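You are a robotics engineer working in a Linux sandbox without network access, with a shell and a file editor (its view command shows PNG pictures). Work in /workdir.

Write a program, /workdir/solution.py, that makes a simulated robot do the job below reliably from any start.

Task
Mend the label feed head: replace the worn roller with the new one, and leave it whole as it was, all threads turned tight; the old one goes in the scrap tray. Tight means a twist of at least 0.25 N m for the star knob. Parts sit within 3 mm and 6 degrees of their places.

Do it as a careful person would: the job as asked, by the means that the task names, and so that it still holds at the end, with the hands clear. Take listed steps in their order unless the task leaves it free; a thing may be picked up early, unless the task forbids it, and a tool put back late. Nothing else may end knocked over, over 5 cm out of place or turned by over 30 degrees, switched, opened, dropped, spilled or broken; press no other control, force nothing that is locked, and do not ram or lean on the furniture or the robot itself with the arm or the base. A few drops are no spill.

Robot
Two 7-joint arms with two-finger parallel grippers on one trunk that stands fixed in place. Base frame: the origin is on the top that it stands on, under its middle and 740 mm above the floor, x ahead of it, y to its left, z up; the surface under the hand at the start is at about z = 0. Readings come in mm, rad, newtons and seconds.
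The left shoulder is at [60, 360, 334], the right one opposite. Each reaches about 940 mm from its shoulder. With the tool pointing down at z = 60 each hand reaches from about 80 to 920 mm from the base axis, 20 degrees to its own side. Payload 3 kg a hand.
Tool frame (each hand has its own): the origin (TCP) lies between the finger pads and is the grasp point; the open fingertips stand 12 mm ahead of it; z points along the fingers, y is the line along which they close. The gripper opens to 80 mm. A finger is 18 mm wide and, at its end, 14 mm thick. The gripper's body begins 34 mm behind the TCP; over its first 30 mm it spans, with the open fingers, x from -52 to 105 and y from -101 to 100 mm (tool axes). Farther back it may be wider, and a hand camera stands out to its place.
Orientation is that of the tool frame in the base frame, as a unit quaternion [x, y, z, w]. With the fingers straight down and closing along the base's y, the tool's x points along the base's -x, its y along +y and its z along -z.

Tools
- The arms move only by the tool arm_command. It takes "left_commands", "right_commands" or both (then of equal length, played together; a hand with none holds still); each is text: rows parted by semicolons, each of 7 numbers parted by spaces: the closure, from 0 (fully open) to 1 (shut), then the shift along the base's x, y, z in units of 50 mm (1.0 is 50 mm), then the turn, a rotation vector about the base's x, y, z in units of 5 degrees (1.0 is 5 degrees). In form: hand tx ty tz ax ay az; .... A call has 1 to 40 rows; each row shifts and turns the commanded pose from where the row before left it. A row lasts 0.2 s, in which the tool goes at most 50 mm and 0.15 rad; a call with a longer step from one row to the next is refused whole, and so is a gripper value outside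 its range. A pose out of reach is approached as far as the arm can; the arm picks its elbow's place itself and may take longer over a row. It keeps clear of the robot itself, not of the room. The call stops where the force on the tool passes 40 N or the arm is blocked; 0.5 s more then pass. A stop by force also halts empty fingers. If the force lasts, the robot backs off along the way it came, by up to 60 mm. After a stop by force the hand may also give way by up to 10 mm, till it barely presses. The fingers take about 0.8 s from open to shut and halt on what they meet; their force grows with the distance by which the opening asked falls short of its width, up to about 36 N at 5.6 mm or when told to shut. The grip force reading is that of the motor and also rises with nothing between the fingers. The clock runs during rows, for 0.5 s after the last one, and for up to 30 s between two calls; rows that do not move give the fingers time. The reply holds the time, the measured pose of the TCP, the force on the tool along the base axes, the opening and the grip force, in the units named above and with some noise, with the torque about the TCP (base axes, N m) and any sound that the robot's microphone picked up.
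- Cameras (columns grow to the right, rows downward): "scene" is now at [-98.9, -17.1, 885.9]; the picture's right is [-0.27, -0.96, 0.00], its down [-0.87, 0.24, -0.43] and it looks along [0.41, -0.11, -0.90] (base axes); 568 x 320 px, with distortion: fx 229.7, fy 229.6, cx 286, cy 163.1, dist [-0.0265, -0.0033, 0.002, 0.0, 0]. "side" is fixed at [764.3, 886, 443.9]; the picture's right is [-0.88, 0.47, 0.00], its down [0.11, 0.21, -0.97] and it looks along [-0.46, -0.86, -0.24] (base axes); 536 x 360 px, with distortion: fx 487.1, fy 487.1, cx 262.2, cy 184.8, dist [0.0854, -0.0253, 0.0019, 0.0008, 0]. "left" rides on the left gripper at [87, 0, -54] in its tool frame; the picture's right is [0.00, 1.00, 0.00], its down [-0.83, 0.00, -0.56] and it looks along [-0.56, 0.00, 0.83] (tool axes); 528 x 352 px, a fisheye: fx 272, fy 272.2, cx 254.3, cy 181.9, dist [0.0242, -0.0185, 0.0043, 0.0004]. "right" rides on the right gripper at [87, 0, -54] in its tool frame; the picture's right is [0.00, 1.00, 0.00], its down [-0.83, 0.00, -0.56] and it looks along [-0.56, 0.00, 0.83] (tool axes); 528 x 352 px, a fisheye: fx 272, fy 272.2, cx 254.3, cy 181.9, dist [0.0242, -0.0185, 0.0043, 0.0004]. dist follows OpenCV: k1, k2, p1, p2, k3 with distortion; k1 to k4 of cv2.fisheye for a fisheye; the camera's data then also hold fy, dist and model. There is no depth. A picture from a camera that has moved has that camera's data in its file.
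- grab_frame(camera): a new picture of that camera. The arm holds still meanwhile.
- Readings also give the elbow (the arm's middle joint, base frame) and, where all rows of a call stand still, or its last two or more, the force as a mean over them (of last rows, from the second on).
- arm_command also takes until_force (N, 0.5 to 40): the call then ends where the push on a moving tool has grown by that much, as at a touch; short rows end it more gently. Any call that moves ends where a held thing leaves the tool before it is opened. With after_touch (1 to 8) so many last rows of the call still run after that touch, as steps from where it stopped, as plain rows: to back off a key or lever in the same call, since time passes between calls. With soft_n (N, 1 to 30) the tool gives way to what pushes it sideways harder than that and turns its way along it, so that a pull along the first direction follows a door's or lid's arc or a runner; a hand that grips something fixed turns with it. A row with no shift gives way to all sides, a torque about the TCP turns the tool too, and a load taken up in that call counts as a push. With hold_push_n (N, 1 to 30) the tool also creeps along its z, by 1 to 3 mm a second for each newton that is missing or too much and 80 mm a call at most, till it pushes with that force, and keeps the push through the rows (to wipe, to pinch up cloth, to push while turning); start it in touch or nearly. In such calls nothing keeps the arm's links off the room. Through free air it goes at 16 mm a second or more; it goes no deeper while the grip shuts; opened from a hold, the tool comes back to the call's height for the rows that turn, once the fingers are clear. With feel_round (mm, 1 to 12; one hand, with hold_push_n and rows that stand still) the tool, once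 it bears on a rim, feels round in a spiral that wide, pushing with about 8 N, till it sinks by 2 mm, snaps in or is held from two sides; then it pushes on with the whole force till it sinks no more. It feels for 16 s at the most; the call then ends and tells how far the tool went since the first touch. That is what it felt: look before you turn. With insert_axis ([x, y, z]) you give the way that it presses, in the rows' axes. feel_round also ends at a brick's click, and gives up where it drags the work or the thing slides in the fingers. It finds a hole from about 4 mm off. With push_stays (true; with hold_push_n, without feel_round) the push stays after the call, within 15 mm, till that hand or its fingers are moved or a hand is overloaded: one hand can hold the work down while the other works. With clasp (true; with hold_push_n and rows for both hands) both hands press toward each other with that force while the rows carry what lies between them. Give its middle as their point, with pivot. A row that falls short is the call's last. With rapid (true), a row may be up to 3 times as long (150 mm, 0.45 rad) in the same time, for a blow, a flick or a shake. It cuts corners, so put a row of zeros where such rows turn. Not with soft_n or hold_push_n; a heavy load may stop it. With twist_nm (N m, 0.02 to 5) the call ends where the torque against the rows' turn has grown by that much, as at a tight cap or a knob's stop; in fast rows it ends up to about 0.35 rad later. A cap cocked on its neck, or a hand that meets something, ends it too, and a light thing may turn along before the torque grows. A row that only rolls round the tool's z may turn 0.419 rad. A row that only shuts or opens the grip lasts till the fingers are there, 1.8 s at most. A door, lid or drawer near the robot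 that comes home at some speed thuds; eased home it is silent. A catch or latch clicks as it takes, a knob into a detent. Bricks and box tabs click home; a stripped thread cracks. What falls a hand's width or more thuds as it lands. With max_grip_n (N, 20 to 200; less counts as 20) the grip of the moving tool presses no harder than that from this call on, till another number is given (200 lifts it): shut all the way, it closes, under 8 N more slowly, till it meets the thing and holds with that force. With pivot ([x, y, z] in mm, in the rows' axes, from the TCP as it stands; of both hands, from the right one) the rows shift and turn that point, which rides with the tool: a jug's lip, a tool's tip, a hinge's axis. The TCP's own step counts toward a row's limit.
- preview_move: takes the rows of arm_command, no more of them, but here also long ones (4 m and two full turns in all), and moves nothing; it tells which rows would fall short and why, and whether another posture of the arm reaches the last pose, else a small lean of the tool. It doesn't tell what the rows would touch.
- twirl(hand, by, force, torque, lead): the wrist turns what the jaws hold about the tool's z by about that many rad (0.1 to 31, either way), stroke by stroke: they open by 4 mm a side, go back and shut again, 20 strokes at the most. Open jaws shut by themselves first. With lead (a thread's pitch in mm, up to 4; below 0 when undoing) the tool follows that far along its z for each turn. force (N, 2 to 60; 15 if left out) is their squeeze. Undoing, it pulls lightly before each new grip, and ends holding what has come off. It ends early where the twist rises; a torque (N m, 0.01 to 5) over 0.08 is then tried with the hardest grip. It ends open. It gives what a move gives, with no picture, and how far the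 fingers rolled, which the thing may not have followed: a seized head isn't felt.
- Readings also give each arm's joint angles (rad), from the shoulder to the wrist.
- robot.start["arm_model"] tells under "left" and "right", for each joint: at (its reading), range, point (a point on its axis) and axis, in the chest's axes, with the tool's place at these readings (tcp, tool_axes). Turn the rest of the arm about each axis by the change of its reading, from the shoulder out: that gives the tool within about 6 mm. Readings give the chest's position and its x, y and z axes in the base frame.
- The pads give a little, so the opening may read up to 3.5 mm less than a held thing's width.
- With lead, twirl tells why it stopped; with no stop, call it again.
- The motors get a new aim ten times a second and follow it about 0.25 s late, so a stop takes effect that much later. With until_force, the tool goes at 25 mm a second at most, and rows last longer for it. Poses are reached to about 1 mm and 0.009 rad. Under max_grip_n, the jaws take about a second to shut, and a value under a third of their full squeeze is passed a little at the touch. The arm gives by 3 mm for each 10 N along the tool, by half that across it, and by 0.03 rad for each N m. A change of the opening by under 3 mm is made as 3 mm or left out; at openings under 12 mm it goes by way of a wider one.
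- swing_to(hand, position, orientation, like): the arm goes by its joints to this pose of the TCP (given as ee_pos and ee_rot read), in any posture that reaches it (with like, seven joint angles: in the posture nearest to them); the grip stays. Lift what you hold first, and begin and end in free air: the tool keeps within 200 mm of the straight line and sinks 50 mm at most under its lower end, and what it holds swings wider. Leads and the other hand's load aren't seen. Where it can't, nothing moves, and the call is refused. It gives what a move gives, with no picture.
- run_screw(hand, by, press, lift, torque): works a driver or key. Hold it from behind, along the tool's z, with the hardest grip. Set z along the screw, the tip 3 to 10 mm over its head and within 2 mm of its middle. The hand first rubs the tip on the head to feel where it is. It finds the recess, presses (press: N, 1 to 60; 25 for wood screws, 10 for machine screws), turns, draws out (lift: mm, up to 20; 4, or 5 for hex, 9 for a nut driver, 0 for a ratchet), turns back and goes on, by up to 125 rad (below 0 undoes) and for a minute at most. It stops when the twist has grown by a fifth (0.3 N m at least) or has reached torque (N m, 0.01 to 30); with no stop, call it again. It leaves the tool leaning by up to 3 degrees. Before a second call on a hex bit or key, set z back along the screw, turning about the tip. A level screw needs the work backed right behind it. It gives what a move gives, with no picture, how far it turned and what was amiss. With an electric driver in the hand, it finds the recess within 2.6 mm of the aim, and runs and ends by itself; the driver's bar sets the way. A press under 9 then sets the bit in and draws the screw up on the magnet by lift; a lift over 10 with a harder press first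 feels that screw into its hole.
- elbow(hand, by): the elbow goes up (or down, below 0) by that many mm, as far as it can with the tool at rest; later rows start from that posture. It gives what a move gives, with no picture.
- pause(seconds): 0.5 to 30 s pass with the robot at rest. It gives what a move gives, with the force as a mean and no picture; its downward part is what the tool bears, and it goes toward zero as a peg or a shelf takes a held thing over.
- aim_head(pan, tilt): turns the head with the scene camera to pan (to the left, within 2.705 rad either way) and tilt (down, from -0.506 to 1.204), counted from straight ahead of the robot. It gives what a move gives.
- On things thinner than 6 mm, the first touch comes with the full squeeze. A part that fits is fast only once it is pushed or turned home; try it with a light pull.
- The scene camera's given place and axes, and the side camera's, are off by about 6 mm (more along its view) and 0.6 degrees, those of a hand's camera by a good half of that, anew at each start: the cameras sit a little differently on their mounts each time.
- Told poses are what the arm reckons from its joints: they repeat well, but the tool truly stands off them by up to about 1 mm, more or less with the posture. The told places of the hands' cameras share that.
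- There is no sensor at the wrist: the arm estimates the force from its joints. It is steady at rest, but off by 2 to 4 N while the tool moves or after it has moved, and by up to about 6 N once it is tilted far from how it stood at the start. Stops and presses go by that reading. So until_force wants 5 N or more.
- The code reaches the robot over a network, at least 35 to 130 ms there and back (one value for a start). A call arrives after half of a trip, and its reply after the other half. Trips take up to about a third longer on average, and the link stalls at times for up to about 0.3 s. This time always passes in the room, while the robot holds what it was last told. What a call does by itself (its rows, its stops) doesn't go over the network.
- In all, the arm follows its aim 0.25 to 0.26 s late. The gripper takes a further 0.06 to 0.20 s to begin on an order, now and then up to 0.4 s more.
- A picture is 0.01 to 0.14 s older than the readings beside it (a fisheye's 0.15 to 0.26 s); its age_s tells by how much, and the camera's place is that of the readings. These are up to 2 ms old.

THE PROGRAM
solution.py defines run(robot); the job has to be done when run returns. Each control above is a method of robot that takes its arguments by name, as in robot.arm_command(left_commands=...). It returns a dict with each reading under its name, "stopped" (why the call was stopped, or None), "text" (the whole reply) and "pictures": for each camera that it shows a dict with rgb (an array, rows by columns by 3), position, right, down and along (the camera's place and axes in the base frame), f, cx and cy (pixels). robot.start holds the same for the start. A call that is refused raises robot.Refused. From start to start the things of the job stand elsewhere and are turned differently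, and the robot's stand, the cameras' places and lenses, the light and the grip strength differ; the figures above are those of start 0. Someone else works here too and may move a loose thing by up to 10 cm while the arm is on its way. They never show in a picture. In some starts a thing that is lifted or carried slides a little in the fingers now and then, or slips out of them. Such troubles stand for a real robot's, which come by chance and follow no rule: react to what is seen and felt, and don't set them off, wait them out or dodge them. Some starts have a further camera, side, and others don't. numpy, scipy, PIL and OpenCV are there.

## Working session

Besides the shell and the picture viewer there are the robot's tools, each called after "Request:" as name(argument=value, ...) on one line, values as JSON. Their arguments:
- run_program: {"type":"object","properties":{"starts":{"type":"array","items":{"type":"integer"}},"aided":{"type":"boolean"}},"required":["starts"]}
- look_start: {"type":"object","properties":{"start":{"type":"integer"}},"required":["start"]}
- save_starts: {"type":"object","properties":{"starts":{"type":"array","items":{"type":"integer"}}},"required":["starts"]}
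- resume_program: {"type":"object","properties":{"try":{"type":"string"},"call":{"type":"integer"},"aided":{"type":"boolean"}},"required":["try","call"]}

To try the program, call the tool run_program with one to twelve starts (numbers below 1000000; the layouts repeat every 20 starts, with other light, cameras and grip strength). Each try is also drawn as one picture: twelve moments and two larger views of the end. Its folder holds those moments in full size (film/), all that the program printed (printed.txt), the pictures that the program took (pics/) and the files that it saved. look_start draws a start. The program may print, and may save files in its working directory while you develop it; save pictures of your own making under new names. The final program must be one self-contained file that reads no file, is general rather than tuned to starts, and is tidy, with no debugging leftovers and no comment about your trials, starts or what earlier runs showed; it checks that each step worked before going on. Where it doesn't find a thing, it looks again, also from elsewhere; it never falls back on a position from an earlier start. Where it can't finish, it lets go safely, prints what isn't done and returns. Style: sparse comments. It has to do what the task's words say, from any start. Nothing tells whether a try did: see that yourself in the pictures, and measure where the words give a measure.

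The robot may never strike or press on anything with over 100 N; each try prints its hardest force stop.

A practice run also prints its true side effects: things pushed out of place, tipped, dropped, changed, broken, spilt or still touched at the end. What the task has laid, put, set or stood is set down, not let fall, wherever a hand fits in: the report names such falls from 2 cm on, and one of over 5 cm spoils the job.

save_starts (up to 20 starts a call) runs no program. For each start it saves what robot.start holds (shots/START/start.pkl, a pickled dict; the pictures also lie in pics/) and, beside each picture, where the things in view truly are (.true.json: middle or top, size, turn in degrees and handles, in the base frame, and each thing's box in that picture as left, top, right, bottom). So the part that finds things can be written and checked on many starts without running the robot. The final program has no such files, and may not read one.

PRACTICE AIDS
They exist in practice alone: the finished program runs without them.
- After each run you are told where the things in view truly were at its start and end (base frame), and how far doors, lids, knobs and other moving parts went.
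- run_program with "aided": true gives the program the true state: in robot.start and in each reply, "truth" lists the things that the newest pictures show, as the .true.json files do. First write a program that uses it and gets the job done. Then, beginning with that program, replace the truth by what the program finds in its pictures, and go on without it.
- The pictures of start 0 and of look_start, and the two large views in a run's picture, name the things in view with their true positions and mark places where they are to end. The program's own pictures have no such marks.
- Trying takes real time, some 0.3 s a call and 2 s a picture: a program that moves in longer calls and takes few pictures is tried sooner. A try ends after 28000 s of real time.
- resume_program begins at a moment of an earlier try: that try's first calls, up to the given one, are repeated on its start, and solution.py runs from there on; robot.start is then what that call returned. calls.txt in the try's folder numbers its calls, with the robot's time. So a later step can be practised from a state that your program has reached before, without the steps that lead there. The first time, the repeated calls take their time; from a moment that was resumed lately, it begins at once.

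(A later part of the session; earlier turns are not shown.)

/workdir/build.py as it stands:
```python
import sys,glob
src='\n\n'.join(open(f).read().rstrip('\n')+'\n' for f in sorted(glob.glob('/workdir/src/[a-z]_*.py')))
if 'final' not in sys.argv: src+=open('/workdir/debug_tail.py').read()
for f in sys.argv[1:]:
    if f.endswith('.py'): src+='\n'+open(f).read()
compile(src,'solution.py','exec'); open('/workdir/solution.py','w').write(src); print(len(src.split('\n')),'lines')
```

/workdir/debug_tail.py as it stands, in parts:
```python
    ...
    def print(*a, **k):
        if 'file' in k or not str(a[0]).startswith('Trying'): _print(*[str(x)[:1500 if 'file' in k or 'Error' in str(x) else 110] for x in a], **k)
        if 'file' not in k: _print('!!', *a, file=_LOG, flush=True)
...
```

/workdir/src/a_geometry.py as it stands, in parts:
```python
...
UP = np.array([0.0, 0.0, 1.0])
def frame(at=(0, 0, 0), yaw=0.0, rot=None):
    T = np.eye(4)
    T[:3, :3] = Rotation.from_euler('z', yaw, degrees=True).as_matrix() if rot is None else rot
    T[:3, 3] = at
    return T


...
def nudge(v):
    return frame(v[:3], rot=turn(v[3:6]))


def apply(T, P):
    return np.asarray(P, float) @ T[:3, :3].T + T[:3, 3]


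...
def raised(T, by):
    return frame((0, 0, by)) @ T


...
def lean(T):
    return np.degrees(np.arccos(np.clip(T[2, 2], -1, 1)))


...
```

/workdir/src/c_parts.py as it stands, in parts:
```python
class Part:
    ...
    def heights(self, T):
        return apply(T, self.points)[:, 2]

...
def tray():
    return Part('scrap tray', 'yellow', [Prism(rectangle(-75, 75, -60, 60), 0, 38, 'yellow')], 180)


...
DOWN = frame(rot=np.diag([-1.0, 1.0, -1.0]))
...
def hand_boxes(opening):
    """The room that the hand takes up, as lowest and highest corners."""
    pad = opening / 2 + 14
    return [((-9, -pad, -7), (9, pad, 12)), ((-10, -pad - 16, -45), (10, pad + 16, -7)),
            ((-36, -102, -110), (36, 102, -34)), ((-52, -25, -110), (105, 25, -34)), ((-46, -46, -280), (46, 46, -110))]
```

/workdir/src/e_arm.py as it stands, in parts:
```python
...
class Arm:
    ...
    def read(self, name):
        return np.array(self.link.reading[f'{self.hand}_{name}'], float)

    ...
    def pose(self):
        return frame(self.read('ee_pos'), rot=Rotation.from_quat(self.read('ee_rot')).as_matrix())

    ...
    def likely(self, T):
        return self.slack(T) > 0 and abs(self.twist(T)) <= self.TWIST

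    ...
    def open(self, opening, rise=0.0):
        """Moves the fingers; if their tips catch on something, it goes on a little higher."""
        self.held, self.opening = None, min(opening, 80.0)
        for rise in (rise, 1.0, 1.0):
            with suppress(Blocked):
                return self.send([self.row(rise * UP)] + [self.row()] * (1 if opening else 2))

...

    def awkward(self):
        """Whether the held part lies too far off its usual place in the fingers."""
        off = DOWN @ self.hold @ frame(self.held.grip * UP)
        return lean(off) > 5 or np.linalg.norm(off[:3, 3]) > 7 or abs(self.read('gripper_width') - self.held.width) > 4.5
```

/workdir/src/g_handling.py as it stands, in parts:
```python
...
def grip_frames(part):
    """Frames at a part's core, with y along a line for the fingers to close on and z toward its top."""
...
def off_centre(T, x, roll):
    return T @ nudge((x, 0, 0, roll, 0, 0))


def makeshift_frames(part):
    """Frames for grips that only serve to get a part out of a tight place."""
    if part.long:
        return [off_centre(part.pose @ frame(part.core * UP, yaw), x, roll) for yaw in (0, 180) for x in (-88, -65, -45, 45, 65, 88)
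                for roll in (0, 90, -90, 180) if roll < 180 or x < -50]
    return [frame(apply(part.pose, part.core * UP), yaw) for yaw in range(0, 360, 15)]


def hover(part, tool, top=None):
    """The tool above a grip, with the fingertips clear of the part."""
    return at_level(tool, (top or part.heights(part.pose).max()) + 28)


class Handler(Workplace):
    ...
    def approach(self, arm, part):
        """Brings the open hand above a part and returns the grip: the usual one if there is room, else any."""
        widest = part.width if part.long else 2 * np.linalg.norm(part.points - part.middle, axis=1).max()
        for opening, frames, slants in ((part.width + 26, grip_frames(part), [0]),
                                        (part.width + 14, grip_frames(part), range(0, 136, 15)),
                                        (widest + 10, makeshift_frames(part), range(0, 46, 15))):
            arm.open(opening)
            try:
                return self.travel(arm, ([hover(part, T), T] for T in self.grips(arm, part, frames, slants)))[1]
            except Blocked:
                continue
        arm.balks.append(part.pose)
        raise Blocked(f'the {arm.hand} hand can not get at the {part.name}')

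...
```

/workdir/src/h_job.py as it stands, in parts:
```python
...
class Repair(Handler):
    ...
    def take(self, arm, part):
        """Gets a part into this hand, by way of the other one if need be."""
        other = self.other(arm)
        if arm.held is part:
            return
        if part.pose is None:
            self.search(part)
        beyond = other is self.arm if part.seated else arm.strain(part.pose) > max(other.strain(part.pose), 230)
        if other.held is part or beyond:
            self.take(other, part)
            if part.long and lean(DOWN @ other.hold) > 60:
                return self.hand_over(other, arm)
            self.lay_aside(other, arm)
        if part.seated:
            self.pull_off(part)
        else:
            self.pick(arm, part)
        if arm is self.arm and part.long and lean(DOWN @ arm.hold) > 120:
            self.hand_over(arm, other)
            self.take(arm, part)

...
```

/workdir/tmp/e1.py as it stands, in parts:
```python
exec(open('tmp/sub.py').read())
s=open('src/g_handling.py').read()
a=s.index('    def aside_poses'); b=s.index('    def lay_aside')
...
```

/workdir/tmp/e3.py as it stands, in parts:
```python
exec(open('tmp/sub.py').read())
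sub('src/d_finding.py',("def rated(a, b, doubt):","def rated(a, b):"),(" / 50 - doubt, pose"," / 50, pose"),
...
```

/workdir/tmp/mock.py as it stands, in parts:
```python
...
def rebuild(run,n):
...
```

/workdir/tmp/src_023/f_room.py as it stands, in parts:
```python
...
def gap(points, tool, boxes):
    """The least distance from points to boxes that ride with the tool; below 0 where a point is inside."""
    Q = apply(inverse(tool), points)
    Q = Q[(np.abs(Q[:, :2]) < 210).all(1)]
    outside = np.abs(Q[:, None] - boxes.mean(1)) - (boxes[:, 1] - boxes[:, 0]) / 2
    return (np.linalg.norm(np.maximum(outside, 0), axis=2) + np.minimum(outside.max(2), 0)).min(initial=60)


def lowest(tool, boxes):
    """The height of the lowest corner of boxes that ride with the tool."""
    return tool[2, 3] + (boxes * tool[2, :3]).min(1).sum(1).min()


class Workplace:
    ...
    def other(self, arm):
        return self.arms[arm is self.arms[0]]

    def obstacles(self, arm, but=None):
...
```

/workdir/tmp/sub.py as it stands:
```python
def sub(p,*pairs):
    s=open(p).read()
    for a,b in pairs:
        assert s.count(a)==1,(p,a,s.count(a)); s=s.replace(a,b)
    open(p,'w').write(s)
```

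View /workdir/runs/025_start207/film.png

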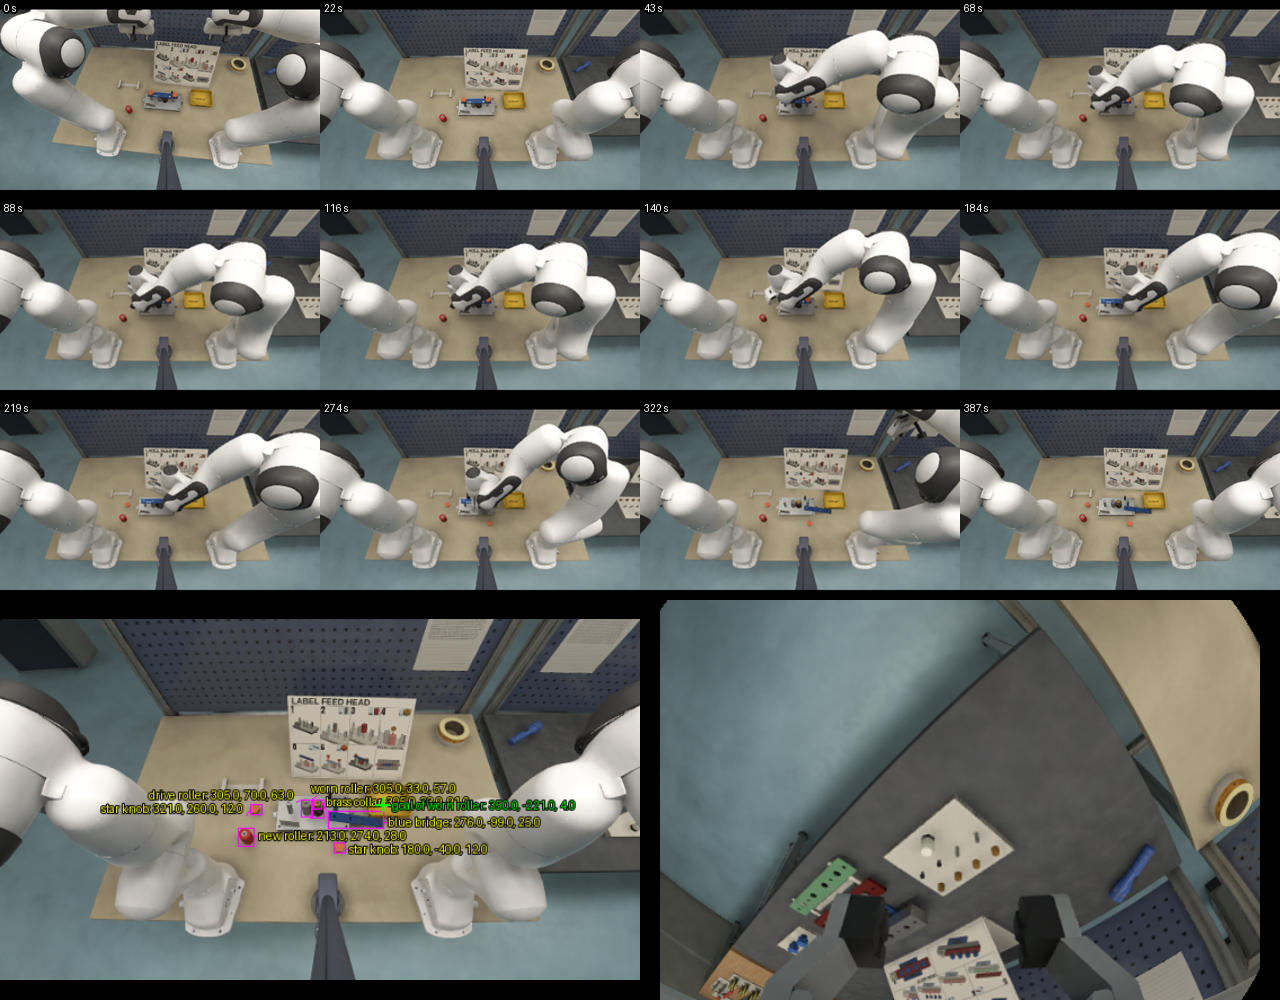

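```bash
cd /workdir && cat > tmp/m8.py <<'EOF'
exec(open('/workdir/tmp/mock.py').read())
job,d=rebuild('025_start207',20); part=job.bridge; print(part.pose.round(2), job.tray.pose[:3,3])
for arm in job.arms:
    for x in range(-88,89,11):
        out=[]
        for op in (41.6,):
            pts=job.obstacles(arm,part); boxes=np.array(hand_boxes(op),float); floor=part.heights(part.pose).min()
            for slant in (0,15,-15,30,-30):
                g=[]
                for yaw in (0,180):
                    T=off_centre(part.pose@frame(part.core*UP,yaw),x if yaw==0 else -x,180)
                    tool=T@nudge((0,0,0,0,slant if yaw==0 else -slant,0))@frame((part.grip-part.core)*UP)@DOWN
                    short=max(floor+0.9-lowest(tool,boxes),0); tool=raised(tool,short)
                    g.append(f"{gap(pts,tool,boxes):5.1f}{'' if arm.likely(tool) and short<9 else '!'}")
                out.append('/'.join(g))
        print(arm.hand,x,*out)
EOF
python tmp/m8.py
```

```text
[[ -0.1  -1.    0.  276. ]
 [ -1.    0.1   0.2 -99.6]
 [ -0.2   0.   -1.   28.9]
 [  0.    0.    0.    1. ]] [ 347.2 -220.1   -0. ]
left -88 -30.5/-30.5! -17.9/-17.9! -23.4/-23.4!  -9.6/ -9.6! -21.4/-17.1!
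left -77 -26.1/-26.1! -12.3/-12.3! -30.9/-30.9!  -8.7/-12.5! -21.4/-16.7!
left -66 -17.6/-17.6!  -7.5/ -7.5! -33.5/-33.5!  -4.5/-12.5! -24.0/-24.0!
left -55 -12.1/-12.1!  -4.5/ -6.6! -24.7/-24.7!  -3.2/-12.5! -33.6/-33.6!
left -44  -8.3/ -8.3!  -4.5/ -8.5! -17.2/-17.2!   1.0/-12.4! -34.1/-34.1!
left -33  -8.3/ -4.1!  -4.5/-10.5! -12.7/ -8.3!   1.5/-11.9! -27.0/-27.0!
left -22  -8.3/  1.4!  -4.5/-10.1! -12.5/ -5.7!  -7.3/-11.2! -21.5/-17.5!
left -11  -8.3/  1.4!  -4.5/ -9.7!  -8.3/ -0.5!  -8.0/-10.6! -17.0/ -8.3!
left 0  -8.3/  6.5!  -0.7/ -9.3!  -8.3/  6.5! -10.4/-10.0! -12.1/ -5.7!
left 11  -7.7/  6.0!   0.8/ -8.9!  -8.3/ 10.8! -10.5/ -9.2!  -8.3/ -3.2!
left 22  -2.1/  3.5!  -0.7/ -8.7!  -8.3/ 13.4!  -9.9/ -8.5!  -8.3/  4.6!
left 33  -2.5/ -2.5!  -6.6/ -8.3!  -5.7/  2.8!  -9.5/ -7.9!  -8.3/  4.0!
left 44  -5.6/ -5.6!  -8.0/ -8.0!  -4.9/ -4.9!  -9.2/ -7.3!  -8.3/ -3.9!
left 55  -7.7/ -7.7!  -9.1/ -9.1!  -7.1/ -7.1! -11.1/ -6.5!  -8.8/ -8.8!
left 66  -9.9/ -9.9!  -9.1/ -9.1!  -8.7/ -8.7! -12.3/ -5.9!  -9.8/ -9.8!
left 77  -9.2/ -9.2!  -9.1/ -8.7!  -9.7/ -9.7! -14.3/ -5.3!  -8.8/ -8.8!
left 88  -8.6/ -8.6!  -9.0/ -9.8!  -9.0/ -9.0! -14.5/ -4.6!  -9.3/ -9.3!
right -88 -30.5!/-30.5 -17.9!/-17.9 -23.4!/-23.4  -9.6!/ -9.6 -21.4!/-17.1
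right -77 -26.1!/-26.1 -12.3!/-12.3 -30.9!/-30.9  -8.7!/-12.5 -21.4!/-16.7
right -66 -17.6!/-17.6  -7.5!/ -7.5 -33.5!/-33.5  -4.5!/-12.5 -24.0!/-24.0
right -55 -12.1!/-12.1  -4.5!/ -6.6 -24.7!/-24.7  -3.2!/-12.5 -33.6!/-33.6
right -44  -8.3!/ -8.3  -4.5!/ -8.5 -17.2!/-17.2   1.0!/-12.4 -34.1!/-34.1
right -33  -8.3!/ -4.1  -4.5!/-10.5 -12.7!/ -8.3   1.5!/-11.9 -27.0!/-27.0
right -22  -8.3!/  1.4  -4.5!/-10.1 -12.5!/ -5.7  -7.3!/-11.2! -21.5!/-17.5
right -11  -8.3!/  1.4  -4.5!/ -9.7  -8.3!/ -0.5  -8.0!/-10.6! -17.0!/ -8.3
right 0  -8.3!/  6.5  -0.7!/ -9.3  -8.3!/  6.5 -10.4!/-10.0! -12.1!/ -5.7
right 11  -7.7!/  6.0   0.8!/ -8.9  -8.3!/ 10.8 -10.5!/ -9.2!  -8.3!/ -3.2
right 22  -2.1!/  3.5  -0.7!/ -8.7  -8.3!/ 13.4  -9.9!/ -8.5!  -8.3!/  4.6
right 33  -2.5!/ -2.5  -6.6!/ -8.3  -5.7!/  2.8  -9.5!/ -7.9!  -8.3!/  4.0
right 44  -5.6!/ -5.6  -8.0!/ -8.0  -4.9!/ -4.9  -9.2!/ -7.3!  -8.3!/ -3.9
right 55  -7.7!/ -7.7  -9.1!/ -9.1  -7.1!/ -7.1 -11.1!/ -6.5!  -8.8!/ -8.8
right 66  -9.9!/ -9.9  -9.1!/ -9.1  -8.7!/ -8.7 -12.3!/ -5.9!  -9.8!/ -9.8
right 77  -9.2!/ -9.2  -9.1!/ -8.7  -9.7!/ -9.7 -14.3!/ -5.3!  -8.8!/ -8.8
right 88  -8.6!/ -8.6  -9.0!/ -9.8  -9.0!/ -9.0 -14.5!/ -4.6!  -9.3!/ -9.3
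```

```bash
cd /workdir && cat > tmp/e4.py <<'EOF'
exec(open('tmp/sub.py').read())
s=open('src/g_handling.py').read()
a=s.index('def makeshift_frames'); b=s.index('def hover')
s=s[:a]+'''def grip_kinds(part):
    """Openings, frames and slants: for the usual grip, then for ones that only get a part out of a tight place."""
    yield part.width + 26, grip_frames(part), [0]
    yield part.width + 14, grip_frames(part), range(0, 136, 15)
    core, slants = part.pose @ frame(part.core * UP), range(0, 46, 15)
    if part.long:
        for places in ((-88, -65), range(-50, 91, 14)):
            ways = product((0, 180), places, (0, 90, -90, 180))
            yield part.width + 10, [off_centre(core @ frame(yaw=yaw), x, roll) for yaw, x, roll in ways], slants
    else:
        widest = 2 * np.linalg.norm(part.points - part.middle, axis=1).max()
        yield widest + 10, [frame(core[:3, 3], yaw) for yaw in range(0, 360, 15)], slants


'''+s[b:]
open('src/g_handling.py','w').write(s)
sub('src/g_handling.py',("""        widest = part.width if part.long else 2 * np.linalg.norm(part.points - part.middle, axis=1).max()
        for opening, frames, slants in ((part.width + 26, grip_frames(part), [0]),
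                                        (part.width + 14, grip_frames(part), range(0, 136, 15)),
                                        (widest + 10, makeshift_frames(part), range(0, 46, 15))):
""","""        for opening, frames, slants in grip_kinds(part):
"""))
sub('src/e_arm.py',("""    def awkward(self):""","""    def can_pass(self, least_lean):
        \"\"\"Whether it holds the bridge by one end, rolled over at least so far, so that the other hand can right it.\"\"\"
        hold = DOWN @ self.hold
        return self.held.long and apply(hold, self.held.middle)[0] > 45 and lean(hold) > least_lean

    def awkward(self):"""))
sub('src/h_job.py',("if part.long and lean(DOWN @ other.hold) > 60:","if other.can_pass(60):"),("if arm is self.arm and part.long and lean(DOWN @ arm.hold) > 120:","if arm is self.arm and arm.can_pass(120):"))
EOF
python tmp/e4.py && python build.py && cat tmp/mix.py && grep -h 'hold \[' runs/02[24]_*/log.txt | awk '{print}' | grep -E 'l(8|9|1[0-9])[0-9]\.[0-9] at' | cut -c1-120 | head -30
```

```text
1627 lines

# ---- practice harness: in some tries the bridge is first turned face down; in the others two parts are let fall
_take_off0 = Repair.take_off
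_done = []
def take_off(self, part):
    _take_off0(self, part)
    if part is self.bridge and not _done and _flip[0]:
        _done.append(1); part.pose = part.pose @ part.flip
        _log('!! pretending')
        self.persist(lambda: _take_off0(self, part))
        part.lose()
Repair.take_off = take_off
_flip = [False]

# ---- practice harness: lets chosen parts fall on purpose, to exercise the recovery
_rng = None
_plan = {}
_travel0 = Repair.travel
def travel(self, arm, choices):
    global _rng
    if _rng is None:
        seed = int(abs(self.link.robot.start['pictures']['scene']['position'][0]) * 1000 + self.link.robot.start['pictures']['scene']['f'] * 100)
        _rng = np.random.default_rng(seed)
        for name in _rng.choice([p.name for p in self.parts if p.width], 2, replace=False):
            _plan[name] = 1 if 'roller' in name else int(_rng.integers(1, 3))
        _flip[0] = _rng.random() < 0.3
        if _flip[0]: _plan.clear()
        _log('!! plan', _plan)
    part = arm.held
    if part is not None and part.name in _plan:
        _plan[part.name] -= 1
        if _plan[part.name] == 0:
            choices = list(choices)
            way = next((w for w in (self.route(arm, *c) for c in choices) if w), None)
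            if way:
                path = arm.path(way, 20, 8)
                k = int(len(path) * _rng.uniform(0.05, 0.7))
                arm.go(*path[1:k + 1])
                tilt = _rng.choice([0]) * _rng.choice([-1, 1])
                if part is self.bridge: tilt *= 0.3
                T = raised(arm.pose, 25 if tilt else 0) @ nudge((0, 0, 0, 0, tilt, 0))
                if gap(self.obstacles(arm), T, arm.boxes()) > 5 and lowest(T, arm.boxes()) > 10 and 'fall short' not in arm.preview(T):
                    arm.go(T)
                _log('!! dropping', part.name, _fmt(part.pose))
                held, arm.held = arm.held, None
                arm.opening = part.width + 12; arm.send([arm.row()] * 2)
                arm.opening = 0; arm.held = held; arm.send([arm.row()] * 4)
    return _travel0(self, arm, choices)
Repair.travel = travel
    measure_hold  v018 None hold [ 88.5   0.  -19.8] y0.0 l179.4 at [417.1  -0.4 273.4] y-90.5 l125.2 | true [421.0, 2.0
    measure_hold  v018 None hold [ 57.6 -10.1  -7.5] y-179.9 l90.1 at [417.8  -0.3 266.6] y-89.8 l35.0 | true [421.0, 2.
    measure_hold  v046 None hold [ 89.   -0.  -20.7] y-0.0 l179.4 at [419.1  -1.3 271.3] y-89.8 l125.0 | true [422.0, 1.
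    measure_hold  v047 None hold [ 59.8 -10.2  -7.6] y179.8 l90.2 at [418.2   2.8 266. ] y-89.4 l35.2 | true [421.0, 2.0
    measure_hold  v018 None hold [ 64.6   0.3 -20.1] y0.2 l179.7 at [423.5  -0.5 274. ] y-89.8 l145.1 | true [421.0, 0.0
    measure_hold  v018 None hold [79.7 10.3 -7.2] y179.9 l90.0 at [424.5  -0.8 268.4] y-90.5 l54.8 | true [421.0, 0.0, 2
    measure_hold  v046 None hold [ 65.6   0.2 -19.8] y0.1 l179.4 at [422.1  -0.5 273.4] y-89.7 l144.9 | true [420.0, 0.0
    measure_hold  v047 None hold [80.9  9.9 -6.5] y179.9 l90.0 at [425.2   1.9 269. ] y-90.6 l55.1 | true [421.0, 1.0, 2
    measure_hold  v070 None hold [-0.7  2.7 -2.7] y18.4 l90.1 at [ 419.8 -165.9   41.6] y3.5 l90.0 | true [420.0, -150.0
    measure_hold  v071 None hold [-0.7  2.7 -2.7] y18.4 l90.1 at [ 419.8 -165.9   41.6] y3.5 l90.0 | true [420.0, -150.0
    measure_hold  v072 None hold [-0.7  2.7 -2.7] y18.4 l90.1 at [476.9 171.1  44.4] y-149.6 l76.1 | true [481.0, 155.0,
    measure_hold  v019 None hold [ 65.5   0.3 -19.3] y-179.7 l179.6 at [417.1   0.4 272.4] y-89.5 l125.0 | true [420.0, 
    measure_hold  v019 None hold [80.8 10.1 -8.2] y0.0 l90.2 at [417.4  -0.1 266.3] y-90.3 l35.4 | true [420.0, 0.0, 270
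    measure_hold  v050 None hold [ 90.1   0.  -20.2] y180.0 l179.6 at [422.2   1.1 273.2] y-90.3 l145.1 | true [420.0, 1
    measure_hold  v050 None hold [ 56.5 -10.4  -8.1] y-0.2 l90.1 at [423.5   0.3 267.4] y-90.2 l55.3 | true [420.0, 1.0,
    measure_hold  v018 None hold [ 65.9   0.6 -20.5] y-179.6 l179.4 at [421.9   0.4 273.9] y-90.3 l145.5 | true [420.0, 
    measure_hold  v018 None hold [80.5 -9.5 -7.6] y0.2 l90.3 at [424.6   0.  268.5] y-89.9 l55.0 | true [420.0, 0.0, 271
    measure_hold  v046 None hold [ 64.    0.1 -26.5] y-180.0 l175.9 at [418.9   0.2 269.3] y-87.5 l144.9 | true [417.0, 
    measure_hold  v046 None hold [ 80.4 -10.   -7.1] y0.1 l89.9 at [423.9  -0.1 268.8] y-89.8 l55.1 | true [417.0, 0.0, 
    measure_hold  v021 None hold [ 88.7   0.4 -18.2] y-179.8 l178.8 at [422.9   0.4 275.9] y-90.1 l144.9 | true [421.0, 
    measure_hold  v021 None hold [ 57.  -10.2  -8.5] y-0.3 l90.0 at [423.8   0.1 267.1] y-89.7 l55.3 | true [421.0, -1.0
    measure_hold  v043 None hold [ 86.6   0.2 -27.3] y-180.0 l175.4 at [417.5  -0.7 267.1] y-86.9 l144.8 | true [416.0, 
    measure_hold  v043 None hold [ 57.7 -10.1  -8.2] y-0.1 l89.9 at [423.9   0.3 268.2] y-90.2 l55.1 | true [416.0, -3.0
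    measure_hold  v040 None hold [-7.4 -0.  -9.8] y-91.5 l90.7 at [389.1  97.2  35.6] y-93.7 l90.6 | true [382.0, 98.0, 
    measure_hold  v041 None hold [-7.2 -0.  -9.9] y-91.1 l90.6 at [389.2  97.2  35.5] y-93.4 l90.5 | true [382.0, 98.0, 
    measure_hold  v042 None hold [ -7.  -0. -10.] y-90.9 l90.5 at [ 503.5 -399.9   46.9] y-49.6 l37.0 | true [500.0, -39
    measure_hold  v043 None hold [-7.1 -0.  -9.9] y-90.0 l90.1 at [ 505.2 -400.7   37.4] y-50.1 l38.0 | true [502.0, -39
    measure_hold  v044 None hold [-7.2 -0.1 -9.9] y-91.1 l90.6 at [ 505.3 -400.7   37.5] y-50.2 l38.5 | true [501.0, -39
    measure_hold  v045 None hold [-7.  -0.  -9.9] y-90.0 l90.1 at [ 503.2 -401.2   45.1] y-49.4 l34.9 | true [500.0, -39
    measure_hold  v046 None hold [-7.2 -0.  -9.8] y-90.5 l90.3 at [ 504.8 -402.1   29.5] y-50.8 l37.8 | true [501.0, -40
```

```bash
cd /workdir && sed -i 's/range(-50, 91, 14)/range(-36, 91, 14)/' src/g_handling.py && python build.py && for r in runs/025_*; do echo $r $(grep -h '^!! Trying' $r/log.txt | sed 's/!! Trying again: //' | cut -c1-70 | head -4 | tr '\n' '|'); done
```

```text
1627 lines
runs/025_start200
runs/025_start205 the bridge slipped out of the fingers.|the second star knob slipped out of the fingers.|
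runs/025_start206 the collar slipped out of the fingers.|
runs/025_start207 the bridge slipped out of the fingers.|the right hand can not get at the bridge.|the left hand can not get at the bridge.|the left hand can not get at the bridge.|
runs/025_start209 the first star knob slipped out of the fingers.|
runs/025_start210
runs/025_start213
runs/025_start214 the collar slipped out of the fingers.|the right hand can not get at the collar.|the left arm finds no clear way.|the bridge slipped out of the fingers.|
runs/025_start215 the bridge slipped out of the fingers.|the first star knob slipped out of the fingers.|
runs/025_start216
runs/025_start217
runs/025_start218
```

Request:
run_program(starts=[207,221,222,223,224,228,231,232,239,227,238,235], aided=true)

```text
start 207: the program ran to its end; ended at 1055 s after 566 calls; force stops 0; side effects: none; picture: runs/026_start207/film.png
truly, at the start (base frame, mm): drive roller middle [305.0, 70.0, 63.0], turned -90.0 degrees; new roller middle [213.0, 274.0, 28.0], turned 16.0 degrees; blue bridge middle [305.0, 50.0, 102.0], turned -90.0 degrees; star knob middle [305.0, 128.0, 117.0], turned -90.0 degrees; star knob middle [305.0, -28.0, 117.0], turned -90.0 degrees; worn roller middle [305.0, 33.0, 57.0], turned -90.0 degrees; scrap tray top [350.0, -220.0, 4.0], turned -90.0 degrees; leaflet middle [552.0, -77.0, 133.0], turned -92.0 degrees; parts rest middle [420.0, 320.0, 8.0], turned -90.0 degrees; scrap tray middle [350.0, -220.0, 19.0], turned -90.0 degrees; narrow label roll middle [670.0, -520.0, 25.0], turned -90.0 degrees
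truly, at the end (base frame, mm): drive roller middle [305.0, 70.0, 63.0], turned -90.0 degrees; new roller middle [305.0, 33.0, 57.0], turned -160.0 degrees; blue bridge middle [305.0, 50.0, 102.0], turned -90.0 degrees; star knob middle [305.0, 128.0, 117.0], turned -2.0 degrees; star knob middle [305.0, -28.0, 117.0], turned 107.0 degrees; worn roller middle [349.0, -241.0, 32.0], turned 168.0 degrees; scrap tray top [350.0, -220.0, 4.0], turned -90.0 degrees
The feed head is mended.
robot time 1055.4 real 1378 pictures 72

start 221: the program ran to its end; ended at 854 s after 450 calls; force stops 0; side effects: none; picture: runs/026_start221/film.png
truly, at the start (base frame, mm): drive roller middle [255.0, -180.0, 63.0], turned -90.0 degrees; new roller middle [218.0, -14.0, 28.0], turned 167.0 degrees; brass collar middle [255.0, -217.0, 91.0], turned -90.0 degrees; blue bridge middle [255.0, -200.0, 102.0], turned -90.0 degrees; star knob middle [255.0, -122.0, 117.0], turned -90.0 degrees; star knob middle [255.0, -278.0, 117.0], turned -90.0 degrees; worn roller middle [255.0, -217.0, 57.0], turned -90.0 degrees; scrap tray top [300.0, -470.0, 4.0], turned -90.0 degrees; leaflet middle [568.0, -270.0, 133.0], turned -101.0 degrees; scrap tray middle [300.0, -470.0, 19.0], turned -90.0 degrees; parts rest middle [370.0, 70.0, 8.0], turned -90.0 degrees
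truly, at the end (base frame, mm): drive roller middle [255.0, -180.0, 63.0], turned -90.0 degrees; new roller middle [255.0, -217.0, 57.0], turned 154.0 degrees; brass collar middle [255.0, -217.0, 91.0], turned -98.0 degrees; blue bridge middle [255.0, -201.0, 102.0], turned -90.0 degrees; star knob middle [255.0, -122.0, 117.0], turned 118.0 degrees; star knob middle [255.0, -278.0, 117.0], turned 168.0 degrees; worn roller middle [325.0, -493.0, 32.0], turned 99.0 degrees; scrap tray top [300.0, -470.0, 4.0], turned -90.0 degrees
The feed head is mended.
robot time 853.7 real 1042 pictures 51

start 222: the program ran to its end; ended at 939 s after 511 calls; force stops 0; side effects: none; picture: runs/026_start222/film.png
truly, at the start (base frame, mm): drive roller middle [255.0, -180.0, 63.0], turned -90.0 degrees; new roller middle [83.0, -100.0, 28.0], turned 92.0 degrees; brass collar middle [255.0, -217.0, 91.0], turned -90.0 degrees; blue bridge middle [255.0, -200.0, 102.0], turned -90.0 degrees; star knob middle [255.0, -122.0, 117.0], turned -90.0 degrees; star knob middle [255.0, -278.0, 117.0], turned -90.0 degrees; worn roller middle [255.0, -217.0, 57.0], turned -90.0 degrees; scrap tray top [300.0, -470.0, 4.0], turned -90.0 degrees; leaflet middle [554.0, -216.0, 133.0], turned -82.0 degrees; scrap tray middle [300.0, -470.0, 19.0], turned -90.0 degrees; parts rest middle [370.0, 70.0, 8.0], turned -90.0 degrees
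truly, at the end (base frame, mm): drive roller middle [255.0, -180.0, 63.0], turned -90.0 degrees; new roller middle [255.0, -216.0, 57.0], turned -148.0 degrees; brass collar middle [255.0, -217.0, 91.0], turned -97.0 degrees; blue bridge middle [255.0, -200.0, 102.0], turned -90.0 degrees; star knob middle [255.0, -122.0, 117.0], turned 114.0 degrees; star knob middle [255.0, -278.0, 117.0], turned -180.0 degrees; worn roller middle [317.0, -513.0, 32.0], turned 39.0 degrees; scrap tray top [300.0, -470.0, 4.0], turned -90.0 degrees
The feed head is mended.
robot time 939.2 real 1149 pictures 60

start 223: the program ran to its end; ended at 996 s after 514 calls; force stops 0; side effects: none; picture: runs/026_start223/film.png
truly, at the start (base frame, mm): drive roller middle [255.0, -130.0, 63.0], turned -90.0 degrees; new roller middle [217.0, 48.0, 28.0], turned -165.0 degrees; blue bridge middle [255.0, -150.0, 102.0], turned -90.0 degrees; star knob middle [255.0, -72.0, 117.0], turned -90.0 degrees; star knob middle [255.0, -228.0, 117.0], turned -90.0 degrees; worn roller middle [255.0, -167.0, 57.0], turned -90.0 degrees; scrap tray top [300.0, -420.0, 4.0], turned -90.0 degrees; leaflet middle [582.0, -150.0, 133.0], turned -98.0 degrees; scrap tray middle [300.0, -420.0, 19.0], turned -90.0 degrees; parts rest middle [370.0, 120.0, 8.0], turned -90.0 degrees
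truly, at the end (base frame, mm): drive roller middle [255.0, -130.0, 63.0], turned -90.0 degrees; new roller middle [255.0, -167.0, 57.0], turned -165.0 degrees; blue bridge middle [255.0, -150.0, 102.0], turned -90.0 degrees; star knob middle [255.0, -72.0, 117.0], turned 119.0 degrees; star knob middle [255.0, -228.0, 117.0], turned 165.0 degrees; worn roller middle [319.0, -461.0, 32.0], turned 40.0 degrees; scrap tray top [300.0, -420.0, 4.0], turned -90.0 degrees
The feed head is mended.
robot time 996.3 real 1209 pictures 66

start 224: the program ran to its end; ended at 856 s after 446 calls; force stops 0; side effects: none; picture: runs/026_start224/film.png
truly, at the start (base frame, mm): drive roller middle [255.0, 120.0, 63.0], turned -90.0 degrees; new roller middle [156.0, 190.0, 28.0], turned 155.0 degrees; blue bridge middle [255.0, 100.0, 102.0], turned -90.0 degrees; star knob middle [255.0, 178.0, 117.0], turned -90.0 degrees; star knob middle [255.0, 22.0, 117.0], turned -90.0 degrees; worn roller middle [255.0, 83.0, 57.0], turned -90.0 degrees; scrap tray top [300.0, -170.0, 4.0], turned -90.0 degrees; leaflet middle [574.0, 61.0, 133.0], turned -79.0 degrees; parts rest middle [370.0, 370.0, 8.0], turned -90.0 degrees; scrap tray middle [300.0, -170.0, 19.0], turned -90.0 degrees
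truly, at the end (base frame, mm): drive roller middle [255.0, 120.0, 63.0], turned -90.0 degrees; new roller middle [255.0, 83.0, 57.0], turned 104.0 degrees; blue bridge middle [255.0, 100.0, 102.0], turned -90.0 degrees; star knob middle [255.0, 178.0, 117.0], turned 114.0 degrees; star knob middle [255.0, 22.0, 117.0], turned 113.0 degrees; worn roller middle [327.0, -168.0, 32.0], turned -140.0 degrees; scrap tray top [300.0, -170.0, 4.0], turned -90.0 degrees
The feed head is mended.
robot time 855.5 real 1087 pictures 53

start 228: the program ran to its end; ended at 964 s after 514 calls; force stops 0; side effects: none; picture: runs/026_start228/film.png
truly, at the start (base frame, mm): drive roller middle [255.0, 120.0, 63.0], turned -90.0 degrees; new roller middle [112.0, 153.0, 28.0], turned 16.0 degrees; blue bridge middle [255.0, 100.0, 102.0], turned -90.0 degrees; star knob middle [255.0, 178.0, 117.0], turned -90.0 degrees; star knob middle [255.0, 22.0, 117.0], turned -90.0 degrees; worn roller middle [255.0, 83.0, 57.0], turned -90.0 degrees; scrap tray top [300.0, -170.0, 4.0], turned -90.0 degrees; leaflet middle [551.0, 101.0, 133.0], turned -97.0 degrees; parts rest middle [370.0, 370.0, 8.0], turned -90.0 degrees; scrap tray middle [300.0, -170.0, 19.0], turned -90.0 degrees
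truly, at the end (base frame, mm): drive roller middle [255.0, 120.0, 63.0], turned -90.0 degrees; new roller middle [112.0, 153.0, 28.0], turned 16.0 degrees; brass collar middle [641.0, -240.0, 6.0], turned -113.0 degrees; blue bridge middle [480.0, -340.0, 4.0], turned -150.0 degrees; star knob middle [380.0, 200.0, 12.0], turned -90.0 degrees; star knob middle [481.0, -218.0, 12.0], turned 150.0 degrees; worn roller middle [255.0, 83.0, 57.0], turned -90.0 degrees; scrap tray top [300.0, -170.0, 4.0], turned -90.0 degrees
Stopped, as it went wrong too often. Not done: take off the collar; put the worn roller in the scrap tray; put
robot time 964.3 real 1063 pictures 111

start 231: the program ran to its end; ended at 980 s after 516 calls; force stops 0; side effects: none; picture: runs/026_start231/film.png
truly, at the start (base frame, mm): drive roller middle [255.0, -180.0, 63.0], turned -90.0 degrees; new roller middle [104.0, -73.0, 28.0], turned 104.0 degrees; brass collar middle [255.0, -217.0, 91.0], turned -90.0 degrees; blue bridge middle [255.0, -200.0, 102.0], turned -90.0 degrees; star knob middle [255.0, -122.0, 117.0], turned -90.0 degrees; star knob middle [255.0, -278.0, 117.0], turned -90.0 degrees; worn roller middle [255.0, -217.0, 57.0], turned -90.0 degrees; scrap tray top [300.0, -470.0, 4.0], turned -90.0 degrees; leaflet middle [565.0, -212.0, 133.0], turned -97.0 degrees; scrap tray middle [300.0, -470.0, 19.0], turned -90.0 degrees; parts rest middle [370.0, 70.0, 8.0], turned -90.0 degrees
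truly, at the end (base frame, mm): drive roller middle [255.0, -180.0, 63.0], turned -90.0 degrees; new roller middle [255.0, -216.0, 57.0], turned -166.0 degrees; brass collar middle [255.0, -217.0, 91.0], turned -90.0 degrees; blue bridge middle [255.0, -200.0, 102.0], turned -90.0 degrees; star knob middle [255.0, -122.0, 117.0], turned 115.0 degrees; star knob middle [255.0, -278.0, 117.0], turned 118.0 degrees; worn roller middle [317.0, -492.0, 32.0], turned -162.0 degrees; scrap tray top [300.0, -470.0, 4.0], turned -90.0 degrees
The feed head is mended.
robot time 980.0 real 1264 pictures 60

start 232: the program ran to its end; ended at 757 s after 394 calls; force stops 0; side effects: none; picture: runs/026_start232/film.png
truly, at the start (base frame, mm): drive roller middle [305.0, 70.0, 63.0], turned -90.0 degrees; new roller middle [157.0, 209.0, 28.0], turned 47.0 degrees; blue bridge middle [305.0, 50.0, 102.0], turned -90.0 degrees; star knob middle [305.0, 128.0, 117.0], turned -90.0 degrees; star knob middle [305.0, -28.0, 117.0], turned -90.0 degrees; worn roller middle [305.0, 33.0, 57.0], turned -90.0 degrees; scrap tray top [350.0, -220.0, 4.0], turned -90.0 degrees; leaflet middle [631.0, -18.0, 133.0], turned -91.0 degrees; scrap tray middle [350.0, -220.0, 19.0], turned -90.0 degrees; parts rest middle [420.0, 320.0, 8.0], turned -90.0 degrees
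truly, at the end (base frame, mm): drive roller middle [305.0, 70.0, 63.0], turned -90.0 degrees; new roller middle [305.0, 34.0, 57.0], turned 56.0 degrees; blue bridge middle [305.0, 50.0, 102.0], turned -90.0 degrees; star knob middle [305.0, 128.0, 117.0], turned 112.0 degrees; star knob middle [305.0, -28.0, 117.0], turned 115.0 degrees; worn roller middle [351.0, -219.0, 32.0], turned -150.0 degrees; scrap tray top [350.0, -220.0, 4.0], turned -90.0 degrees
The feed head is mended.
robot time 756.8 real 904 pictures 41

start 239: the program ran to its end; ended at 755 s after 389 calls; force stops 0; side effects: none; picture: runs/026_start239/film.png
truly, at the start (base frame, mm): drive roller middle [255.0, 120.0, 63.0], turned -90.0 degrees; new roller middle [342.0, 176.0, 28.0], turned -137.0 degrees; brass collar middle [255.0, 83.0, 91.0], turned -90.0 degrees; blue bridge middle [255.0, 100.0, 102.0], turned -90.0 degrees; star knob middle [255.0, 178.0, 117.0], turned -90.0 degrees; star knob middle [255.0, 22.0, 117.0], turned -90.0 degrees; worn roller middle [255.0, 83.0, 57.0], turned -90.0 degrees; scrap tray top [300.0, -170.0, 4.0], turned -90.0 degrees; leaflet middle [580.0, 14.0, 133.0], turned -99.0 degrees; parts rest middle [370.0, 370.0, 8.0], turned -90.0 degrees
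truly, at the end (base frame, mm): drive roller middle [255.0, 120.0, 63.0], turned -90.0 degrees; new roller middle [255.0, 83.0, 57.0], turned 164.0 degrees; brass collar middle [255.0, 83.0, 91.0], turned -92.0 degrees; blue bridge middle [255.0, 100.0, 102.0], turned -90.0 degrees; star knob middle [255.0, 178.0, 117.0], turned 118.0 degrees; star knob middle [255.0, 22.0, 117.0], turned 178.0 degrees; worn roller middle [326.0, -165.0, 32.0], turned -141.0 degrees; scrap tray top [300.0, -170.0, 4.0], turned -90.0 degrees
The feed head is mended.
robot time 754.5 real 947 pictures 41

start 227: the program ran to its end; ended at 849 s after 470 calls; force stops 0; side effects: none; picture: runs/026_start227/film.png
truly, at the start (base frame, mm): drive roller middle [305.0, 70.0, 63.0], turned -90.0 degrees; new roller middle [213.0, 274.0, 28.0], turned 16.0 degrees; brass collar middle [305.0, 33.0, 91.0], turned -90.0 degrees; blue bridge middle [305.0, 50.0, 102.0], turned -90.0 degrees; star knob middle [305.0, 128.0, 117.0], turned -90.0 degrees; star knob middle [305.0, -28.0, 117.0], turned -90.0 degrees; worn roller middle [305.0, 33.0, 57.0], turned -90.0 degrees; scrap tray top [350.0, -220.0, 4.0], turned -90.0 degrees; leaflet middle [552.0, -77.0, 133.0], turned -92.0 degrees; parts rest middle [420.0, 320.0, 8.0], turned -90.0 degrees
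truly, at the end (base frame, mm): drive roller middle [305.0, 70.0, 63.0], turned -90.0 degrees; new roller middle [305.0, 33.0, 57.0], turned 8.0 degrees; brass collar middle [305.0, 34.0, 91.0], turned -90.0 degrees; blue bridge middle [305.0, 50.0, 102.0], turned -90.0 degrees; star knob middle [305.0, 128.0, 117.0], turned -64.0 degrees; star knob middle [305.0, -28.0, 117.0], turned -126.0 degrees; worn roller middle [350.0, -221.0, 32.0], turned 150.0 degrees; scrap tray top [350.0, -220.0, 4.0], turned -90.0 degrees
The feed head is mended.
robot time 849.0 real 1098 pictures 48

start 238: the program ran to its end; ended at 843 s after 447 calls; force stops 0; side effects: none; picture: runs/026_start238/film.png
truly, at the start (base frame, mm): drive roller middle [255.0, 120.0, 63.0], turned -90.0 degrees; new roller middle [56.0, 233.0, 28.0], turned -44.0 degrees; brass collar middle [255.0, 83.0, 91.0], turned -90.0 degrees; blue bridge middle [255.0, 100.0, 102.0], turned -90.0 degrees; star knob middle [255.0, 178.0, 117.0], turned -90.0 degrees; star knob middle [255.0, 22.0, 117.0], turned -90.0 degrees; worn roller middle [255.0, 83.0, 57.0], turned -90.0 degrees; scrap tray top [300.0, -170.0, 4.0], turned -90.0 degrees; leaflet middle [593.0, 89.0, 133.0], turned -89.0 degrees; parts rest middle [370.0, 370.0, 8.0], turned -90.0 degrees; scrap tray middle [300.0, -170.0, 19.0], turned -90.0 degrees
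truly, at the end (base frame, mm): drive roller middle [255.0, 120.0, 63.0], turned -90.0 degrees; new roller middle [255.0, 83.0, 57.0], turned -64.0 degrees; brass collar middle [255.0, 84.0, 91.0], turned -58.0 degrees; blue bridge middle [255.0, 100.0, 102.0], turned -90.0 degrees; star knob middle [255.0, 178.0, 117.0], turned 105.0 degrees; star knob middle [255.0, 22.0, 117.0], turned 118.0 degrees; worn roller middle [320.0, -168.0, 32.0], turned -140.0 degrees; scrap tray top [300.0, -170.0, 4.0], turned -90.0 degrees
The feed head is mended.
robot time 842.8 real 1046 pictures 52

start 235: the program ran to its end; ended at 797 s after 427 calls; force stops 0; side effects: none; picture: runs/026_start235/film.png
truly, at the start (base frame, mm): drive roller middle [305.0, -230.0, 63.0], turned -90.0 degrees; new roller middle [238.0, 76.0, 28.0], turned 16.0 degrees; brass collar middle [305.0, -267.0, 91.0], turned -90.0 degrees; blue bridge middle [305.0, -250.0, 102.0], turned -90.0 degrees; star knob middle [305.0, -172.0, 117.0], turned -90.0 degrees; star knob middle [305.0, -328.0, 117.0], turned -90.0 degrees; worn roller middle [305.0, -267.0, 57.0], turned -90.0 degrees; scrap tray top [350.0, -520.0, 4.0], turned -90.0 degrees; leaflet middle [670.0, -201.0, 133.0], turned -91.0 degrees; parts rest middle [420.0, 20.0, 8.0], turned -90.0 degrees; scrap tray middle [350.0, -520.0, 19.0], turned -90.0 degrees
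truly, at the end (base frame, mm): drive roller middle [305.0, -230.0, 63.0], turned -90.0 degrees; new roller middle [305.0, -266.0, 57.0], turned 6.0 degrees; brass collar middle [305.0, -266.0, 91.0], turned -26.0 degrees; blue bridge middle [305.0, -250.0, 102.0], turned -90.0 degrees; star knob middle [305.0, -172.0, 117.0], turned 115.0 degrees; star knob middle [305.0, -328.0, 117.0], turned 114.0 degrees; worn roller middle [348.0, -502.0, 32.0], turned -141.0 degrees; scrap tray top [350.0, -520.0, 4.0], turned -90.0 degrees
The feed head is mended.
robot time 796.6 real 1016 pictures 47
```

```bash
cd /workdir; for r in runs/026_*; do echo $r $(grep -h '^!! Trying' $r/log.txt | sed 's/!! Trying again: //' | cut -c1-70 | head -4 | tr '\n' '|'); done; grep -v '^      t=' runs/026_start228/log.txt | cut -c1-200 | sed -n '/take_off collar/,$p' | head -48
```

```text
runs/026_start207 the new roller slipped out of the fingers.|the collar is not where it was.|the first star knob slipped out of the fingers.|
runs/026_start221
runs/026_start222 the collar slipped out of the fingers.|the first star knob slipped out of the fingers.|
runs/026_start223 the second star knob slipped out of the fingers.|
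runs/026_start224 the bridge slipped out of the fingers.|
runs/026_start227 the new roller slipped out of the fingers.|
runs/026_start228 the first star knob slipped out of the fingers.|the collar slipped out of the fingers.|the collar is not in sight.|the collar is not in sight.|
runs/026_start231 the bridge slipped out of the fingers.|
runs/026_start232
runs/026_start235
runs/026_start238 the collar is not where it was.|
runs/026_start239
  > take_off collar t=336.6
  > pull_off collar t=336.6
    travel right  v022 -> [255.   83.5 133. ] yaw [110.1  -0.   -0. ] twist -1
  > lay_aside right right t=352.9
    measure_hold  v023 None hold [-0.   0.1  0.5] y160.1 l0.3 at [253.9  83.1 119.2] y-89.9 l0.1 | true [254.0, 83.0, 125.0] y-92.0 l0 err [-0.1  0.1  0.2] q [0.97]
    stance right v023 [-0.  -0.   0.5] y-0.0 l0.3
!! Trying again: the collar slipped out of the fingers.
  > take_off collar t=368.2
  > search collar t=368.2
    travel right  v023 -> [ 641.8 -239.   260. ] yaw [-33.2   0.    0. ] twist -90
    travel right  v024 -> [ 641.8 -239.   260. ] yaw [146.8   0.    0. ] twist 90
    travel right  v025 -> [ 481.  -272.4  420. ] yaw [56.8  0.   0. ] twist 0
    travel right  v028 -> [ 380. -350.  330.] yaw [-43.2   0.    0. ] twist -90
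    travel right  v029 -> [ 380. -350.  330.] yaw [136.8   0.    0. ] twist 90
    travel right  v030 -> [380.   0. 330.] yaw [3.4 0.  0. ] twist -90
    travel right  v031 -> [380.   0. 330.] yaw [183.4   0.    0. ] twist 90
    travel right  v032 -> [366.1 319.2 330. ] yaw [20.7  0.   0. ] twist -90
    travel right  v033 -> [366.1 319.2 330. ] yaw [200.7   0.    0. ] twist 90
!! Trying again: the collar is not in sight.
  > take_off collar t=434.4
  > search collar t=434.4
    travel right  v034 -> [ 641.8 -239.   260. ] yaw [-33.2   0.    0. ] twist -90
    travel right  v035 -> [ 641.8 -239.   260. ] yaw [146.8   0.    0. ] twist 90
    travel right  v036 -> [ 480.9 -271.9  420. ] yaw [56.8  0.   0. ] twist 0
    travel right  v039 -> [ 380. -350.  330.] yaw [-43.2   0.    0. ] twist -90
    travel right  v040 -> [ 380. -350.  330.] yaw [136.8   0.    0. ] twist 90
    travel right  v041 -> [380.   0. 330.] yaw [3.4 0.  0. ] twist -90
    travel right  v042 -> [380.   0. 330.] yaw [183.4   0.    0. ] twist 90
    travel right  v043 -> [366.1 319.2 330. ] yaw [20.7  0.   0. ] twist -90
    travel right  v044 -> [366.1 319.2 330. ] yaw [200.7   0.    0. ] twist 90
!! Trying again: the collar is not in sight.
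  > withdraw  t=504.6
    travel right  v045 -> [ 464.1 -212.9  420. ] yaw [65.  0.  0.] twist 0
  > take_off collar t=517.6
  > search collar t=517.6
    travel right  v045 -> [ 641.8 -239.   260. ] yaw [-33.2   0.    0. ] twist -90
    travel right  v046 -> [ 641.8 -239.   260. ] yaw [146.8   0.    0. ] twist 90
    travel right  v047 -> [ 481.  -272.5  420. ] yaw [56.7  0.   0. ] twist 0
    travel right  v050 -> [ 380. -350.  330.] yaw [-43.2   0.    0. ] twist -90
    travel right  v051 -> [ 380. -350.  330.] yaw [136.8   0.    0. ] twist 90
    travel right  v052 -> [380.   0. 330.] yaw [3.4 0.  0. ] twist -90
    travel right  v053 -> [380.   0. 330.] yaw [183.4   0.    0. ] twist 90
    travel right  v054 -> [366.1 319.2 330. ] yaw [20.7  0.   0. ] twist -90
    travel right  v055 -> [366.1 319.2 330. ] yaw [200.7   0.    0. ] twist 90
!! Trying again: the collar is not in sight.
  > take_off collar t=590.4
  > search collar t=590.4
    travel right  v056 -> [ 641.8 -239.   260. ] yaw [-33.2   0.    0. ] twist -90
```

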